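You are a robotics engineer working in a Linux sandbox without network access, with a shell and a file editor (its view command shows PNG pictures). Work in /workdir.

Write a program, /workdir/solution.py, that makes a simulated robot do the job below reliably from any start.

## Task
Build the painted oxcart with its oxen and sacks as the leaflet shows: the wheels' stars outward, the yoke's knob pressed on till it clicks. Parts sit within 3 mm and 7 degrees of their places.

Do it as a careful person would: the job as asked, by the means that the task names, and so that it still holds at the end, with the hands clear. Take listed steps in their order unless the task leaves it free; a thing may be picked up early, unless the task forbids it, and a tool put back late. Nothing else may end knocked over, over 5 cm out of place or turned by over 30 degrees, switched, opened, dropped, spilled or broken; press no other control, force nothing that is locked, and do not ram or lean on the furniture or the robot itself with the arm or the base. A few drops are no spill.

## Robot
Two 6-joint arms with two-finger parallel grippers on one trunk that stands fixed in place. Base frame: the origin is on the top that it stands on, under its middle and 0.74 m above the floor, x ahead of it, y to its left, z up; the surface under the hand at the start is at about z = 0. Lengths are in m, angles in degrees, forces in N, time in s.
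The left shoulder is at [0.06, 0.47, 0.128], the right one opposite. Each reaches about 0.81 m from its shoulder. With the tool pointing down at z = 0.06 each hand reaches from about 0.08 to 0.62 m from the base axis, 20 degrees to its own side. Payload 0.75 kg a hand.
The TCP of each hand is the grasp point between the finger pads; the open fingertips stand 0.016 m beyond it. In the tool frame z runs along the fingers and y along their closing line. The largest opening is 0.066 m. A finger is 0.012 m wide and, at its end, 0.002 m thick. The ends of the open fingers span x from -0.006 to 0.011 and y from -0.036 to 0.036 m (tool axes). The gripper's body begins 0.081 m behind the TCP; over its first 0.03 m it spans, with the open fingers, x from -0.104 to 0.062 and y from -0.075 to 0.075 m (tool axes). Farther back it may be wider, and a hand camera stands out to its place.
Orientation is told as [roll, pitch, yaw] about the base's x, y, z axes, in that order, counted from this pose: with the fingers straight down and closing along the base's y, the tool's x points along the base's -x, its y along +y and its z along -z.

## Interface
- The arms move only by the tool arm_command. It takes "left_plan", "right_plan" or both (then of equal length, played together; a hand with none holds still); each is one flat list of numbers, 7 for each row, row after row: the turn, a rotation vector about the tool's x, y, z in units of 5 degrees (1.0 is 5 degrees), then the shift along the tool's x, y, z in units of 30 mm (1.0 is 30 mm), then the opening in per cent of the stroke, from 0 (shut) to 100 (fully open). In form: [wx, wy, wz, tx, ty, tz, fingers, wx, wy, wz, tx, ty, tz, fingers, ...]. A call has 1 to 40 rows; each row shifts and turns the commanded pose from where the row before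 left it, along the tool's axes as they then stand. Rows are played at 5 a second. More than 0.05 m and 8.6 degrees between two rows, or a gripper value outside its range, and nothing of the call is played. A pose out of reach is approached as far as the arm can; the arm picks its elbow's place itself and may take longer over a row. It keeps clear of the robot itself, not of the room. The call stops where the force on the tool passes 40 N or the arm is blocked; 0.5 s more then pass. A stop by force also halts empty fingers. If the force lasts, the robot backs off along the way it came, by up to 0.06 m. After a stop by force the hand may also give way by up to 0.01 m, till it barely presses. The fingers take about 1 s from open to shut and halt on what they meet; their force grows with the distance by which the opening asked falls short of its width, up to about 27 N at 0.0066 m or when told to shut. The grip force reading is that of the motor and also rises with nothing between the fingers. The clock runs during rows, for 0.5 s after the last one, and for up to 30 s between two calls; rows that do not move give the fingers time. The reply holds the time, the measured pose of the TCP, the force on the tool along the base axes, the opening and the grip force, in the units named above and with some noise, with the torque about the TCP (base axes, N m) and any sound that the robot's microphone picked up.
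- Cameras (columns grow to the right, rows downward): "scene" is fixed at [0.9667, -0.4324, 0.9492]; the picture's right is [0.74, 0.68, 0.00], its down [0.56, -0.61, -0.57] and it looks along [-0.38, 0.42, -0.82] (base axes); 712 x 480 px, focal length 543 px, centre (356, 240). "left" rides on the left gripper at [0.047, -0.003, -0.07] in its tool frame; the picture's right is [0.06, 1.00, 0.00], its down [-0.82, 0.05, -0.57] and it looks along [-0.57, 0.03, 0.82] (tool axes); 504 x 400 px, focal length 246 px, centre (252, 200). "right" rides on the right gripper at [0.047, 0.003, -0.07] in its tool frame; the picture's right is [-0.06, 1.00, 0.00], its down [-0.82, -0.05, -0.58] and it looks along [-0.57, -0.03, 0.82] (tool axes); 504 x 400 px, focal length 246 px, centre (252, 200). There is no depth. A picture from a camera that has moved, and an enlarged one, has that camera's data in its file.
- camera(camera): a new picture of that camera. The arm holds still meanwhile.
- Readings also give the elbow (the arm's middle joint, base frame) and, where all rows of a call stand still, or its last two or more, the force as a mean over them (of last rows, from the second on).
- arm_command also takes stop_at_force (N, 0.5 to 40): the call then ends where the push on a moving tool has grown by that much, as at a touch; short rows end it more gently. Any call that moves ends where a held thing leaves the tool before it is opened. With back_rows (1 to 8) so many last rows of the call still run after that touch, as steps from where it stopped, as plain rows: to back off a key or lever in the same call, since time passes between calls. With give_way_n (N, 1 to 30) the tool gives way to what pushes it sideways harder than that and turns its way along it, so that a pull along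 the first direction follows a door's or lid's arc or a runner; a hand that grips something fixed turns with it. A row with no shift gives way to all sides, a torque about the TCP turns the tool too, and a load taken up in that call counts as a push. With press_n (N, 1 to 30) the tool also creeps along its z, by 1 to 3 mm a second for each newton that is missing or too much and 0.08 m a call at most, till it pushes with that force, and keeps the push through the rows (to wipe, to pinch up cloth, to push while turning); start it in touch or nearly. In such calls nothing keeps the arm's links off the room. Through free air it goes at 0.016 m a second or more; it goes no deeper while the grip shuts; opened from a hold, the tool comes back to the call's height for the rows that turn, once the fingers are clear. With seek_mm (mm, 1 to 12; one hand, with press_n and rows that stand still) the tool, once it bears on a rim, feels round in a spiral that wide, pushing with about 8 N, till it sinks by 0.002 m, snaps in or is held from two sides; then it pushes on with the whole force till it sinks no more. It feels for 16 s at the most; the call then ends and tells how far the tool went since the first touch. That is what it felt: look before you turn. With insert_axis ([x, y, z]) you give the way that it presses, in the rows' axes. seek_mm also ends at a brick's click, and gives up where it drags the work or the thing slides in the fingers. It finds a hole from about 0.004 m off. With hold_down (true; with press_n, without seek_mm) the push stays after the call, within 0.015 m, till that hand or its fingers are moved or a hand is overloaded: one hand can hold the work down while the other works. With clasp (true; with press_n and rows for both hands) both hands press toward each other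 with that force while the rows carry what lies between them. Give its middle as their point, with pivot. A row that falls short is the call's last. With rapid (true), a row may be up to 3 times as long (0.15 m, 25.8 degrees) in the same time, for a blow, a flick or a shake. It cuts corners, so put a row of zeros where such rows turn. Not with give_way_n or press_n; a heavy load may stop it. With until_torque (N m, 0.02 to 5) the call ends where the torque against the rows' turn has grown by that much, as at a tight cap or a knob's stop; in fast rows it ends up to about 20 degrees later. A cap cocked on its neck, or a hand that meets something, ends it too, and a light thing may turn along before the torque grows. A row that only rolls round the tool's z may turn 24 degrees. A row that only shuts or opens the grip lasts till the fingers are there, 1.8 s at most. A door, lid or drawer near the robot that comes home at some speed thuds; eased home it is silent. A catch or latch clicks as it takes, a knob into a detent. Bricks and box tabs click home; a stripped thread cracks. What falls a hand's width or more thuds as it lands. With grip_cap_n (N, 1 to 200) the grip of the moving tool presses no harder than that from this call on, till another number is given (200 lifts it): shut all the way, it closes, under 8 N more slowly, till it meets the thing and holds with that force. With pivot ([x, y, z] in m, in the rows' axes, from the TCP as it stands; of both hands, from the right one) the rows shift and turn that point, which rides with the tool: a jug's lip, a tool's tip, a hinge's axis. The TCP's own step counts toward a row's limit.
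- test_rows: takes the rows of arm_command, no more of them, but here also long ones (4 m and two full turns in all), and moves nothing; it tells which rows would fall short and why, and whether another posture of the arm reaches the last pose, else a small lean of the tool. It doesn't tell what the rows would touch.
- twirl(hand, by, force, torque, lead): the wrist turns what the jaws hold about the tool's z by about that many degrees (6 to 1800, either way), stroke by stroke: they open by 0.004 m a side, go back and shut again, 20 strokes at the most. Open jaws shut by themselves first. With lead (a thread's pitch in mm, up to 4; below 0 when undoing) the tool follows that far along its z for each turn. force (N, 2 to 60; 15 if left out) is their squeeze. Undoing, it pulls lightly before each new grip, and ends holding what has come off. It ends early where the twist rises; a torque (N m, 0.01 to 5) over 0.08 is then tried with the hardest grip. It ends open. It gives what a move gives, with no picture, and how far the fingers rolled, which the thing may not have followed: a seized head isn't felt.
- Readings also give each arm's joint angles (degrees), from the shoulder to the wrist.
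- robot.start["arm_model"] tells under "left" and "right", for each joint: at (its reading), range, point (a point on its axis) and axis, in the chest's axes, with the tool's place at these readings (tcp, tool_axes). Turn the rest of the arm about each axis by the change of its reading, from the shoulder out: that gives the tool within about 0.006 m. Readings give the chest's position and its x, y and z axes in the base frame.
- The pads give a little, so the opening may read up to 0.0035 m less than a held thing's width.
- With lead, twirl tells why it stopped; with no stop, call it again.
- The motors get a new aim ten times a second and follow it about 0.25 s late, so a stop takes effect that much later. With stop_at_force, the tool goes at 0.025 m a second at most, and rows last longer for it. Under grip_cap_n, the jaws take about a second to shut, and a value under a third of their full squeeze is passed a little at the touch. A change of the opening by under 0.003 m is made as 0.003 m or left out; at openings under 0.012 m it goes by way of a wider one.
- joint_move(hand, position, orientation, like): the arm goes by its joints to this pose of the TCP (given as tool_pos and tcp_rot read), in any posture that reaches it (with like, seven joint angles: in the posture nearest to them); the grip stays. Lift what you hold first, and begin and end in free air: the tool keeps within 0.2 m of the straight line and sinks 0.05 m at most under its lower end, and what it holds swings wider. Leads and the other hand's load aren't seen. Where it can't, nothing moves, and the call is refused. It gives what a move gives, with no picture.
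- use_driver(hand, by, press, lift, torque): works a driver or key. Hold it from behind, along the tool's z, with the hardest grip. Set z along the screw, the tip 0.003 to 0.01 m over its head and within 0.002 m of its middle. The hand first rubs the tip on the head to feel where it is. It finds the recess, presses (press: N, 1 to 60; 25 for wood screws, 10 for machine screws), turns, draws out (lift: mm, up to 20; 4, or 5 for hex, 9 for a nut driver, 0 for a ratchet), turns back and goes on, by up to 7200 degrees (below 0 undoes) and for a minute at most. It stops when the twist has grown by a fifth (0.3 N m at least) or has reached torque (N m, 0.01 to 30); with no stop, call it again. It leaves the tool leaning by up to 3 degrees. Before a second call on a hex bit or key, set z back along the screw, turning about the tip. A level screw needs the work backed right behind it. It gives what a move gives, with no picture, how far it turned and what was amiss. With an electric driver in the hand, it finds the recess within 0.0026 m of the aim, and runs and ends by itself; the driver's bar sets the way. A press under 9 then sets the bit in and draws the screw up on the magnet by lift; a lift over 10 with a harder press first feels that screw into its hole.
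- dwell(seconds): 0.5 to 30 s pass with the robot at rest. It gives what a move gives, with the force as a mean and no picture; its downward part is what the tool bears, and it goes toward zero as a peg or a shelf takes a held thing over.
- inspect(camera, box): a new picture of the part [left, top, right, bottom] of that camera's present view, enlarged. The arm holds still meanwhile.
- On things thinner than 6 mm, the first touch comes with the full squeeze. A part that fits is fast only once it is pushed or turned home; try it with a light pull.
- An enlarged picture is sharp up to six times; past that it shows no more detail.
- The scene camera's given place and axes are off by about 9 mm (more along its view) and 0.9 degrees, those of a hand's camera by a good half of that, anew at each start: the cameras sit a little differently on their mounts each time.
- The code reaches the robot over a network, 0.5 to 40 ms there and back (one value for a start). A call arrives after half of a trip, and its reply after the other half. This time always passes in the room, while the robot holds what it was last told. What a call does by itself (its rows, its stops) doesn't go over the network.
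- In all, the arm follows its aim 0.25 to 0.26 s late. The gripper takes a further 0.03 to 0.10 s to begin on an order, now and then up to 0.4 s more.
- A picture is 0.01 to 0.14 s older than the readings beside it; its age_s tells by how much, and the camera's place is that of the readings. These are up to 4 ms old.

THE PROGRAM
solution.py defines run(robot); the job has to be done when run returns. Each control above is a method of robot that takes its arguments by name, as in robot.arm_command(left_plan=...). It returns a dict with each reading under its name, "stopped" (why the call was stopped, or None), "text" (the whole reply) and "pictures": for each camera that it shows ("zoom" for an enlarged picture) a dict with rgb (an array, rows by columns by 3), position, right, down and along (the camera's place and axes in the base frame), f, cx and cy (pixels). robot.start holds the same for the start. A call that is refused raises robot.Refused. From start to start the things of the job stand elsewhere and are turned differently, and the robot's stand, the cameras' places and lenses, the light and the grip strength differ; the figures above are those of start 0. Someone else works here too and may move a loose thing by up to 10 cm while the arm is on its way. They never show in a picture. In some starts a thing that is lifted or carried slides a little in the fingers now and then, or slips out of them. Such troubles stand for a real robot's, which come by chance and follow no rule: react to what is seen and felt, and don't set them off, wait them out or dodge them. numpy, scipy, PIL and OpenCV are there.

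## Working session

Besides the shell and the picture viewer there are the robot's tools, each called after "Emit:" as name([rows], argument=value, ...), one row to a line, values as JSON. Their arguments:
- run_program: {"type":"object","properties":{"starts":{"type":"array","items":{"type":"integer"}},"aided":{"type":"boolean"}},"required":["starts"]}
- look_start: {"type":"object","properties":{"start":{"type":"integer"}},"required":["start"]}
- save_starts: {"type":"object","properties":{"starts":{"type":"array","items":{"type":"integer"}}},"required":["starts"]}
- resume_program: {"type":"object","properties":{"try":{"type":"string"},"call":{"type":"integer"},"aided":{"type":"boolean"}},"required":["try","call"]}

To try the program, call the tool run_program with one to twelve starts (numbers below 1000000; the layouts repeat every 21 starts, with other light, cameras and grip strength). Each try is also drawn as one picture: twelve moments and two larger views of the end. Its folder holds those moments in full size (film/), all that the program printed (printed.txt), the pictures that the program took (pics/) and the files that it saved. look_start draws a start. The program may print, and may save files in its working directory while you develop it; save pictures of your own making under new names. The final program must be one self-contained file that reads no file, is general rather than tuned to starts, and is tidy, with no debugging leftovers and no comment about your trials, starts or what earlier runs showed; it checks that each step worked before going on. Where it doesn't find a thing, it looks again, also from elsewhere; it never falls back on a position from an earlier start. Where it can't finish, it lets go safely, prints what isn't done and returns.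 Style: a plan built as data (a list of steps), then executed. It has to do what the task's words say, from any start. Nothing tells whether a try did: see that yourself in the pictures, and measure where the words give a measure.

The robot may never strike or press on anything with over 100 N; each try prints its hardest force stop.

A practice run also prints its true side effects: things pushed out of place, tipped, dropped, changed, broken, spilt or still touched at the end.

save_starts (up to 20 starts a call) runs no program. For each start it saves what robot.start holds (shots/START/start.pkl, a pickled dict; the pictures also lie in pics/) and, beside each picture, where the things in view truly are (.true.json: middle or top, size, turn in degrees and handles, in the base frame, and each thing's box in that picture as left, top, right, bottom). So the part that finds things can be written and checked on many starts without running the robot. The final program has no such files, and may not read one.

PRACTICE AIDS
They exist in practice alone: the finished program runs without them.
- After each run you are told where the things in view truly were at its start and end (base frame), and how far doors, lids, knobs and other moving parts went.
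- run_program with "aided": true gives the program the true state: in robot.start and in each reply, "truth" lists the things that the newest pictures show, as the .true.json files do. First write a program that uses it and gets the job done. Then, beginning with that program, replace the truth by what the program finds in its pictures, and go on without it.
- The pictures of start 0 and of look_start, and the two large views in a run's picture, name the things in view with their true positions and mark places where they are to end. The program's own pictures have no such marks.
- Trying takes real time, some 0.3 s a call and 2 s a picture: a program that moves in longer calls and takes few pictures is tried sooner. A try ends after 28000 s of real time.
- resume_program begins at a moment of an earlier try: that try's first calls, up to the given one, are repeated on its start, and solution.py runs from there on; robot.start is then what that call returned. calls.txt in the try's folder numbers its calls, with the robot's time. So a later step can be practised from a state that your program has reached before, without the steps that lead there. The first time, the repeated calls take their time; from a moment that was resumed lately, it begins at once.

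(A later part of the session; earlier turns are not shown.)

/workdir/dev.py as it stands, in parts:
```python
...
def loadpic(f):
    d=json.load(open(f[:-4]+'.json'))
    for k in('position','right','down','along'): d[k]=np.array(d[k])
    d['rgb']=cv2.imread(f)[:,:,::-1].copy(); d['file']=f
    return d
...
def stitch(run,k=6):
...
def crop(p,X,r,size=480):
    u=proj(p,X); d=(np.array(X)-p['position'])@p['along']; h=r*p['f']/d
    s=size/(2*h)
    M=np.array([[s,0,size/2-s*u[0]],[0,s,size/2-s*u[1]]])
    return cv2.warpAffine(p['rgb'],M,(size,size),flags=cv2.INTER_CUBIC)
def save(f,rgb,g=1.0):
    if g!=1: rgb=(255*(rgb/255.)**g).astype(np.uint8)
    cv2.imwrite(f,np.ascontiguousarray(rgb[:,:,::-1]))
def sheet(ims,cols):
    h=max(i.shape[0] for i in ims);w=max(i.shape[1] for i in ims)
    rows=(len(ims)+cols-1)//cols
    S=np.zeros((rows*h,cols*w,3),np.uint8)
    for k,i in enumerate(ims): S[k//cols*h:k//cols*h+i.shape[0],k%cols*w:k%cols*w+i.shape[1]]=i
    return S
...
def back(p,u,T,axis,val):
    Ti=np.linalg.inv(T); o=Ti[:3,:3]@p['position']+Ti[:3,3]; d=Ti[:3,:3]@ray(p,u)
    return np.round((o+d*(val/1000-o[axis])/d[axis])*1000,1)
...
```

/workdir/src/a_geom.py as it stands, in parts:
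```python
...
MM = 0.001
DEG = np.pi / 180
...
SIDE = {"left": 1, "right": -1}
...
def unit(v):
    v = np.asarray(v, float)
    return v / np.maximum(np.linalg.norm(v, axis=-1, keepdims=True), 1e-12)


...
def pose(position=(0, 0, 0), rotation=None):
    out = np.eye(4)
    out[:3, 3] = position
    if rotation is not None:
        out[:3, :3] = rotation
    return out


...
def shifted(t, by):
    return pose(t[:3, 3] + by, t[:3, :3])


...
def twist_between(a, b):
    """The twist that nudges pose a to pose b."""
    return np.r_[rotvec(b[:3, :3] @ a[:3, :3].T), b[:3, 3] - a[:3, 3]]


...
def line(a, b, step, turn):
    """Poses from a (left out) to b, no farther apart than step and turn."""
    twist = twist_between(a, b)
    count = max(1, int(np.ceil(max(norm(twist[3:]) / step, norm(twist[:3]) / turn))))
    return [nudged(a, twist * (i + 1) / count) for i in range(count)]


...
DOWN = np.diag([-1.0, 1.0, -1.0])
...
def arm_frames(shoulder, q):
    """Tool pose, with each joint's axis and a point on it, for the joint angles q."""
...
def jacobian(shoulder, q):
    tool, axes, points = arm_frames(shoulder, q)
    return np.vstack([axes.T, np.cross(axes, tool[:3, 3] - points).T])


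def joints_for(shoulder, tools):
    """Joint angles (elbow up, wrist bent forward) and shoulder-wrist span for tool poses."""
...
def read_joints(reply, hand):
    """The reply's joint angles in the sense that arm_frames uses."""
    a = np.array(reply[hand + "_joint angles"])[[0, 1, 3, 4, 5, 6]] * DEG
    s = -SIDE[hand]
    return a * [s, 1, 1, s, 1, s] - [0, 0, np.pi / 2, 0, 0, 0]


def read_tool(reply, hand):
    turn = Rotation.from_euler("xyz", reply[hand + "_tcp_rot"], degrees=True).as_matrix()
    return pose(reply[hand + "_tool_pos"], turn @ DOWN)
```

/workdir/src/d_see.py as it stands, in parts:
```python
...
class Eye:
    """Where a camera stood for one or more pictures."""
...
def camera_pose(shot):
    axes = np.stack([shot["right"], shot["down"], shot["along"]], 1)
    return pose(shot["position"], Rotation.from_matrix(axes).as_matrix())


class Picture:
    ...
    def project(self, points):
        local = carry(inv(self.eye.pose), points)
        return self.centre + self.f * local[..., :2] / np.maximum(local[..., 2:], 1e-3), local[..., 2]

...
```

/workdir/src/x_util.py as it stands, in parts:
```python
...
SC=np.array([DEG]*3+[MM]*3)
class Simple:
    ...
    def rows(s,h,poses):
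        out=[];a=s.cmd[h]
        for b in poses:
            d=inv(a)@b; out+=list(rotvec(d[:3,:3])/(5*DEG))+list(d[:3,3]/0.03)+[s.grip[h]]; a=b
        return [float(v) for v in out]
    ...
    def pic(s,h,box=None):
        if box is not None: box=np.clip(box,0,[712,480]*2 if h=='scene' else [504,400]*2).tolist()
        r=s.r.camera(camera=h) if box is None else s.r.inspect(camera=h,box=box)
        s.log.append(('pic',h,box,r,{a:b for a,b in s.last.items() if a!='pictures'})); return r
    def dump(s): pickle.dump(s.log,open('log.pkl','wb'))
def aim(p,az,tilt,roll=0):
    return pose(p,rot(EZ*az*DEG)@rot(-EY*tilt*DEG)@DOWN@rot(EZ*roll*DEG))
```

```bash
cd /workdir && cat > tmp/e4.py <<'E'
def grav(q):
    T,ax,pt=arm_frames((0,0,0),q)
    cs=[(0.8,pt[1]+(pt[2]-pt[1])*.7,1),(0.75,pt[2]+(pt[4]-pt[2])*.62,2),(0.75,pt[4]+(T[:3,3]-pt[4])*.4,5)]
    return np.array([sum(m*np.cross(c-pt[j],[0,0,-9.8])@ax[j] for m,c,k in cs if j<=k) for j in range(6)])
class Fine:
    def __init__(a,s,h):
        a.s,a.h,a.sh=s,h,s.sh[h];a.b=np.zeros(6);a.w=np.zeros(6);a.d=np.zeros(6);a.take(s.last)
    def take(a,r):
        a.T=read_tool(r,a.h);q=read_joints(r,a.h);J=jacobian(a.sh,q)/SC[:,None];e=twist_between(arm_frames(a.sh,q)[0],a.T)/SC
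        a.q=joints_for(a.sh,a.T)[0];a.r=r
    def lag(a,q,d):
        g=grav(q);return (g*[0,.17,.05,1.2,.7,0]+d*([.2,.45,.45,.2,.35,.33]+abs(g)*[0,.11,0,1.2,.3,0]))*DEG+a.b+d*a.w
    def go(a,T,step=.03,tail=0,gain=.7):
        s=a.s;P=line(a.T,T,step,7*DEG);Q=joints_for(a.sh,P)[0];d=a.d.copy();x=a.q.copy();C=[]
        db=np.array([.03,.08,.06,.08,.08,.15])*DEG
        for q in Q:
            d=np.where(abs(q-x)>db,np.sign(q-x),d);x=np.clip(x,q-db,q+db)
            if not C:C.append(a.q-a.lag(a.q,.7*d+.3*a.d))
            C.append(q-a.lag(q,d))
        C+=[C[-1]]*tail;rows=[];c=s.cmd[a.h]
        for q in C:rows+=line(c,arm_frames(a.sh,q)[0],.045,8*DEG);c=rows[-1]
        r=s.r.arm_command(**{a.h+'_plan':s.rows(a.h,rows)});s.cmd[a.h]=c;s.last=r;a.take(r);a.d=d
        e=a.q-Q[-1];a.b+=gain*.65*e;a.w+=gain*.35*e*d
        if r['stopped']:print('STOP',r['stopped'])
        return twist_between(T@pose((0,0,.02)),a.T@pose((0,0,.02)))[3:]/MM
def run(robot):
    import sys
    sys.stdout=open('out.txt','w',buffering=1)
    s=Simple(robot);t=time.time()
    for h in SIDE: s.cmd[h]=pose(s.cmd[h][:3,3]+[0,0,.006],DOWN)
    park={h:aim([0.22,0.68*SIDE[h],0.25],50*SIDE[h],0) for h in SIDE}
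    for h in SIDE: s.go(h,aim([.35,.4*SIDE[h],.28],0,0));s.go(h,park[h]);s.pic(h)
    r=s.pic('scene');p=Picture(r['pictures']['scene'],Eye(camera_pose(r['pictures']['scene'])));truth={}
    C=p.project([[x,y,z] for x in (0.2,0.76) for y in (-0.5,0.55) for z in (0,0.1)])[0]
    hull=cv2.convexHull(C.astype(np.float32))
    for y in range(0,401,80):
        for x in np.arange(6)*712/6:
            if cv2.pointPolygonTest(hull,(x+59.,y+40.),True)>-45:
                for k in s.pic('scene',[x,y,x+712/6,y+80])['truth']:truth[k['name'],tuple(k['centre'])]=k
    truth=list(truth.values());pickle.dump(truth,open('truth.pkl','wb'));y0=[k for k in truth if 'bed' in k['name']][0]['centre'][1]
    for h in SIDE:
        s.go(h,aim([.35,.4*SIDE[h],.25],0,0))
        for k in truth:
            c=np.array(k['centre'])
            if (c[1]-y0)*SIDE[h]<0.03 or not any(w in k['name'] for w in('knob','yoke','linch','sack','e ox','k ox')):continue
            az=np.arctan2(c[1]-s.sh[h][1],c[0]-.06)/DEG
            for da,tilt in((-25,10),(25,-5)):
                T=aim([0,0,0],az+da,tilt);v=T[:3,:3]@unit([-.33,0,.94]);cam=c-v*(.21-c[2])/-v[2];T[:3,3]=cam-T[:3,:3]@[.048,0,-.07]
                while joints_for(s.sh[h],T)[1]>.575:T[:2,3]-=.01*unit(T[:2,3]-s.sh[h][:2])
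                if T[0,3]<.36 and abs(T[1,3])<.36:continue
                s.go(h,T);x=s.pic(h)['pictures'][h];u,d=Picture(x,Eye(camera_pose(x))).project(c);w=max(50,(max(k['size'])/2+.03)*246/d)
                u=np.clip(u,[w*1.26,w],[504-w*1.26,400-w]);s.pic(h,[u[0]-w*1.26,u[1]-w,u[0]+w*1.26,u[1]+w])
        s.go(h,aim([.35,.4*SIDE[h],.25],0,0))
    s.dump();print(time.time()-t)
    h='left';T=aim([0.46,0.12,0.17],-60,40);s.go(h,shifted(T,[0,0,.04]));a=Fine(s,h);rng=np.random.default_rng(0)
    for step in(.002,.005,.01):
        o=[]
        for i in range(7):
            a.go(shifted(T,[0,0,.02]),.01,gain=.5*(i<2));o.append(a.go(T,step,gain=.8*(i<2)))
        print('repeat',step);print(np.array(o).T)
    for i in range(3):
        T2=shifted(T,rng.normal(0,.002,3));print('settle');print(np.array([a.go(T2) for k in range(8)]).T)
    for st in(.0015,.003):
        a.go(shifted(T,[0,0,.04]));print('descend',st);print(np.array([a.go(shifted(T,[0,0,.025-k*st]),.002,gain=.5) for k in range(12)]).T)
    for sp in(.56,.575,.585,.592,.598,.602):
        T=aim([0.5,0.25,0.18],-25,55)
        while joints_for(a.sh,T)[1]<sp:T[:2,3]+=.0005*unit(T[:2,3]-a.sh[:2])
        for dz in(0,-.02,0):
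            e=a.go(shifted(T,[0,0,dz]),.01,gain=.4);print(sp,e,a.r['left_wrist_force'],a.r['t'])
        if a.r['stopped']:break
    print(a.r['text'])
E
cat src/a_geom.py src/d_see.py src/x_util.py tmp/e4.py > solution.py; python3 -c "import solution"
```

```text
(no output)
```

Emit:
run_program(starts=[21], aided=true)

```text
start 21: the program ran to its end; ended at 186 s after 170 calls; force stops 0; side effects: none; picture: runs/009_start21/film.png
truly, at the start (base frame, m): oxcart bed middle [0.479, 0.026, 0.056], turned 89.0 degrees; oxcart wheel middle [0.415, -0.358, 0.061], turned -89.0 degrees; linchpin middle [0.392, -0.241, 0.025], turned 144.0 degrees; grooved stake middle [0.52, -0.295, 0.045], turned 90.0 degrees; grooved stake middle [0.52, -0.235, 0.045], turned 90.0 degrees; cart side middle [0.415, -0.285, 0.034], turned -180.0 degrees; cart gate middle [0.375, -0.185, 0.04], turned 90.0 degrees; toy coffee sack middle [0.535, -0.181, 0.044], turned 7.0 degrees; white ox middle [0.651, -0.147, 0.05], turned 1.0 degrees; oxcart wheel middle [0.427, 0.467, 0.061], turned -91.0 degrees; linchpin middle [0.413, 0.316, 0.025], turned 91.0 degrees; grooved stake middle [0.528, 0.398, 0.045], turned 87.0 degrees; grooved stake middle [0.525, 0.338, 0.045], turned 87.0 degrees; cart side middle [0.423, 0.394, 0.034], turned 177.0 degrees; cart gate middle [0.377, 0.296, 0.04], turned 87.0 degrees; toy coffee sack middle [0.417, 0.157, 0.023], turned -178.0 degrees
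truly, at the end (base frame, m): oxcart bed middle [0.479, 0.026, 0.056], turned 89.0 degrees; oxcart wheel middle [0.415, -0.358, 0.061], turned -89.0 degrees; linchpin middle [0.392, -0.241, 0.025], turned 144.0 degrees; grooved stake middle [0.52, -0.295, 0.045], turned 90.0 degrees; grooved stake middle [0.52, -0.235, 0.045], turned 90.0 degrees; cart side middle [0.415, -0.285, 0.034], turned -180.0 degrees; cart gate middle [0.375, -0.185, 0.04], turned 90.0 degrees; toy coffee sack middle [0.535, -0.181, 0.044], turned 7.0 degrees; white ox middle [0.651, -0.147, 0.05], turned 1.0 degrees; oxcart wheel middle [0.427, 0.467, 0.061], turned -91.0 degrees; linchpin middle [0.413, 0.316, 0.025], turned 91.0 degrees; grooved stake middle [0.528, 0.398, 0.045], turned 87.0 degrees; grooved stake middle [0.525, 0.338, 0.045], turned 87.0 degrees; cart side middle [0.423, 0.394, 0.034], turned 177.0 degrees; cart gate middle [0.377, 0.296, 0.04], turned 87.0 degrees; toy coffee sack middle [0.417, 0.157, 0.023], turned -178.0 degrees
```

```bash
cd /workdir && cat runs/009_start21/out.txt; python3 -c "
import pickle
for k in pickle.load(open('runs/009_start21/truth.pkl','rb')):
    if any(w in k['name'] for w in('yoke','knob','black')) or k['name'] not in 'oxcart bed oxcart wheel linchpin grooved stake cart side cart gate toy coffee sack white ox':print(k)"
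```

```text
46.58080244064331
repeat 0.002
[[ -0.17  -0.07   0.45  -0.74  -1.68  -1.07  -1.12]
 [  2.    -1.24  -0.17  -1.4   -2.49  -2.81  -2.68]
 [ 18.21   5.41  -4.41  -5.9  -10.67 -11.64 -13.29]]
repeat 0.005
[[ -0.29   0.78  -0.46  -0.64  -0.78   0.25  -0.81]
 [ -1.14   0.52  -0.6   -1.02  -0.25  -0.59  -0.83]
 [-13.07   8.14   2.09   1.67   1.94   1.84   2.59]]
repeat 0.01
[[-0.78  0.66  0.35 -0.22 -0.04  1.19  0.24]
 [-0.84  0.71 -0.6   0.52 -0.43 -0.02 -0.05]
 [ 3.11  1.32 -0.98  0.28 -0.05 -0.52 -1.12]]
settle
[[-0.4   0.44  0.58 -0.36  0.15  0.93  0.93 -0.86]
 [-0.13 -0.01  0.01  0.19 -0.6   0.74  0.74 -0.7 ]
 [-1.5   0.3   0.4  -0.7   0.36 -0.2  -0.2   0.52]]
settle
[[-0.77  0.27  0.16 -0.51 -0.53  0.65  1.17 -1.27]
 [ 0.11  0.09 -1.51  0.    0.12 -0.79  1.32  0.4 ]
 [-0.1  -1.45  0.47 -0.15 -0.17  1.84  0.78 -0.87]]
settle
[[-1.6  -0.79 -0.13  0.09  0.43 -0.26  0.82  0.29]
 [-0.75  0.15  0.59  0.24  0.04 -0.57 -1.24  1.23]
 [-1.36 -1.96  0.11  0.45  0.68  0.01  0.95 -1.68]]
descend 0.0015
[[-0.5  -0.   -0.27 -0.05  0.05  0.34 -0.55 -0.65  0.8   0.36  0.34 -0.47]
 [-0.99  0.66  0.33  0.34 -0.46 -0.11 -0.67  0.46 -0.06  0.03  0.02  0.65]
 [ 3.17 -1.3  -0.08  1.22  0.82 -1.28 -0.5  -0.07  0.44 -0.6   1.   -0.12]]
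descend 0.003
[[ 0.25 -0.51 -0.22  0.42 -0.22 -0.33 -0.12 -0.1   0.09 -0.56 -0.26  0.24]
 [-0.57 -0.7  -0.41 -0.15  0.02  0.31  0.72  0.3  -0.54 -0.53 -0.93  0.52]
 [ 1.66 -0.14  0.06 -0.86 -1.08  0.62 -0.82 -1.    0.92  1.6   0.8  -0.1 ]]
0.56 [-0.6   0.02  6.44] [-13.5, 6.3, -0.4] 164.6
0.56 [0.7  0.33 3.84] [2.7, -1.7, 5.5] 166.0
0.56 [ 0.97 -0.07 -4.43] [-1.7, 0.0, -7.1] 167.1
0.575 [-1.01 -0.2   3.71] [-21.2, 12.7, -4.2] 168.3
0.575 [-0.53 -0.4   0.53] [3.9, -1.3, 4.6] 169.6
0.575 [ 0.22 -1.25 -2.8 ] [-3.2, 1.0, -6.8] 170.8
0.585 [-0.71  0.34  2.39] [-23.5, 11.4, -5.8] 172.0
0.585 [-0.69 -0.05 -2.83] [5.2, -2.7, 4.6] 173.3
0.585 [ 0.38 -0.11 -2.39] [-22.2, 10.1, -4.6] 174.7
0.592 [-0.29  0.73  2.67] [-24.8, 11.9, -5.7] 175.7
0.592 [ 0.2   0.64 -1.06] [24.6, -12.1, 1.5] 177.0
0.592 [ 0.15  0.25 -1.9 ] [-21.6, 10.5, -4.5] 178.3
0.598 [-0.17  0.84  2.96] [-24.1, 12.3, -5.2] 179.3
0.598 [-0.13 -0.17 -5.74] [29.0, -13.8, 2.6] 180.7
0.598 [-0.35  0.37 -3.86] [-21.4, 12.0, -5.6] 182.1
0.602 [-0.47  0.36  4.09] [-21.8, 11.7, -4.4] 183.1
0.602 [-0.99 -1.49 -5.17] [28.8, -15.8, 2.2] 184.5
0.602 [-0.2   0.65  3.46] [-21.2, 11.3, -2.9] 185.8
t: 185.8
left_tool_pos: [0.7238, 0.1386, 0.1834]
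left_tcp_rot: [0.3, -55.2, -25.2]
left_wrist_force: [-21.2, 11.3, -2.9]
left_torque: [-0.16, -0.22, -0.06]
left_width: 0.066
left_grip_force: 0.1
left_joint angles: [27.1, 56.4, 0.0, 23.3, -2.6, 45.2, 2.9]
left_elbow: [0.312, 0.3408, 0.2439]
right_tool_pos: [0.3535, -0.4002, 0.2452]
right_tcp_rot: [-0.1, 0.8, 0.6]
right_wrist_force: [8.7, 2.1, 3.4]
right_torque: [-0.06, -0.24, -0.03]
right_width: 0.066
right_grip_force: 0.1
right_joint angles: [13.3, -10.3, 0.0, 98.2, 0.1, 93.0, 12.7]
right_elbow: [0.0649, -0.4689, 0.4339]
left joints allow a turn about the tool's z of: [170.0, -170.0]
chest position: [0.0001, 0.0, 0.1281]
chest axes: [[1.0, 0.0, 0.0], [0.0, 1.0, 0.0], [0.0, 0.0, 1.0]]
```

```bash
cd /workdir
ls runs/005_start1/pics runs/005_start9/pics runs/002_start1/pics | grep png | tr '\n' ' '; cat > tmp/r3.py <<'E'
import sys;sys.path.insert(0,'/workdir')
from dev import *
ims=[]
for r in ('009_start21','004_start3','004_start18','006_start9','006_start12','006_start14','006_start17'):
    p=stitch('runs/'+r);hsv=cv2.cvtColor(cv2.blur(p['rgb'],(3,3)).astype(np.float32)/255,cv2.COLOR_RGB2HSV)
    m=((hsv[...,0]+180)%360-180<5)&((hsv[...,0]+180)%360-180>-15)&(hsv[...,1]>.7)&(hsv[...,2]>.25)
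    m=cv2.blur(m.astype(np.float32),(31,31));u=cv2.minMaxLoc(m)[3];X=back(p,u,np.eye(4),2,18)/1000;print(r,X,hsv[u[1],u[0]].round(2))
    ims.append(crop(p,X,.022,220))
save('tmp/m1.png',sheet(ims,7),.8)
E
python3 tmp/r3.py
```

```text
000_left.png 000_right.png 000_scene.png 000_left.png 000_right.png 000_scene.png 003_left.png 012_left.png 015_left.png 018_left.png 020_left.png 023_left.png 026_left.png 029_left.png 032_left.png 035_left.png 037_left.png 040_left.png 043_left.png 047_left.png 049_left.png 051_left.png 054_left.png 057_left.png 061_left.png 063_left.png 065_left.png 068_left.png 072_left.png 075_left.png 077_left.png 079_left.png 082_left.png 086_left.png 089_left.png 091_left.png 093_left.png 095_left.png 096_scene.png 098_left.png 099_scene.png 101_left.png 102_scene.png 104_left.png 105_scene.png 107_left.png 108_scene.png 110_left.png 111_scene.png 113_left.png 114_scene.png 116_left.png 117_scene.png 120_left.png 121_scene.png 124_left.png 125_scene.png 127_left.png 131_left.png 132_zoom.png 134_left.png 135_zoom.png 137_left.png 138_zoom.png 140_left.png 141_zoom.png 143_left.png 144_zoom.png 147_right.png 000_left.png 000_right.png 000_scene.png 003_left.png 012_left.png 015_left.png 018_left.png 020_left.png 023_left.png 026_left.png 029_left.png 032_left.png 035_left.png 037_left.png 040_left.png 043_left.png 047_left.png 049_left.png 051_left.png 054_left.png 057_left.png 061_left.png 063_left.png 065_left.png 068_left.png 072_left.png 075_left.png 077_left.png 079_left.png 082_left.png 086_left.png 089_left.png 091_left.png 093_left.png 095_left.png 096_scene.png 098_left.png 099_scene.png 101_left.png 102_scene.png 104_left.png 105_scene.png 107_left.png 108_scene.png 110_left.png 111_scene.png 113_left.png 114_scene.png 116_left.png 117_scene.png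 120_left.png 121_scene.png 124_left.png 125_scene.png 127_left.png 130_left.png 132_zoom.png 134_left.png 135_zoom.png 137_left.png 138_zoom.png 140_left.png 141_zoom.png 143_left.png 144_zoom.png 147_right.png 009_start21 [0.5707 0.4009 0.018 ] [2.75 0.91 0.47]
004_start3 [0.6273 0.3794 0.018 ] [2.73 0.91 0.47]
004_start18 [0.4974 0.178  0.018 ] [2.65 0.81 0.55]
006_start9 [0.6701 0.3712 0.018 ] [1.71 0.89 0.46]
006_start12 [0.6966 0.4063 0.018 ] [1.38 0.79 0.43]
006_start14 [0.5155 0.1381 0.018 ] [1.15 0.87 0.47]
006_start17 [0.6358 0.4418 0.018 ] [2.02 0.88 0.53]
```

View /workdir/tmp/m1.png

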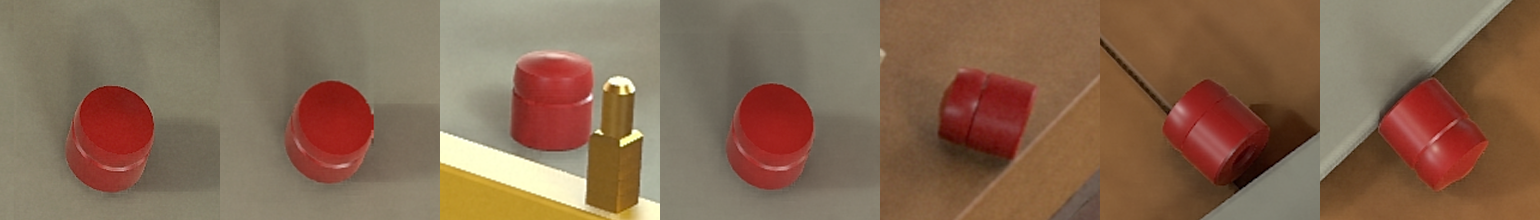

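```bash
cd /workdir && cat > tmp/r3.py <<'E'
import sys;sys.path.insert(0,'/workdir')
from dev import *
ims=[]
for r,X in (('009_start21',(.57,-.39)),('004_start18',(.67,-.42)),('006_start14',(.61,-.37))):
    p=stitch('runs/'+r);ims.append(crop(p,(*X,.02),.075,504)[52:452])
for f in sorted(glob.glob('runs/009_start21/pics/*_zoom.png'))[-10:]:
    print(f)
    if len(ims)<13:ims.append(loadpic(f)['rgb'])
ims=ims[:3]+[ims[i] for i in(3,5,6,8,11,12)]
save('tmp/m1.png',sheet(ims,3),.8)
E
python3 tmp/r3.py
```

```text
runs/009_start21/pics/030_zoom.png
runs/009_start21/pics/035_zoom.png
runs/009_start21/pics/038_zoom.png
runs/009_start21/pics/041_zoom.png
runs/009_start21/pics/045_zoom.png
runs/009_start21/pics/051_zoom.png
runs/009_start21/pics/054_zoom.png
runs/009_start21/pics/058_zoom.png
runs/009_start21/pics/061_zoom.png
runs/009_start21/pics/064_zoom.png
```

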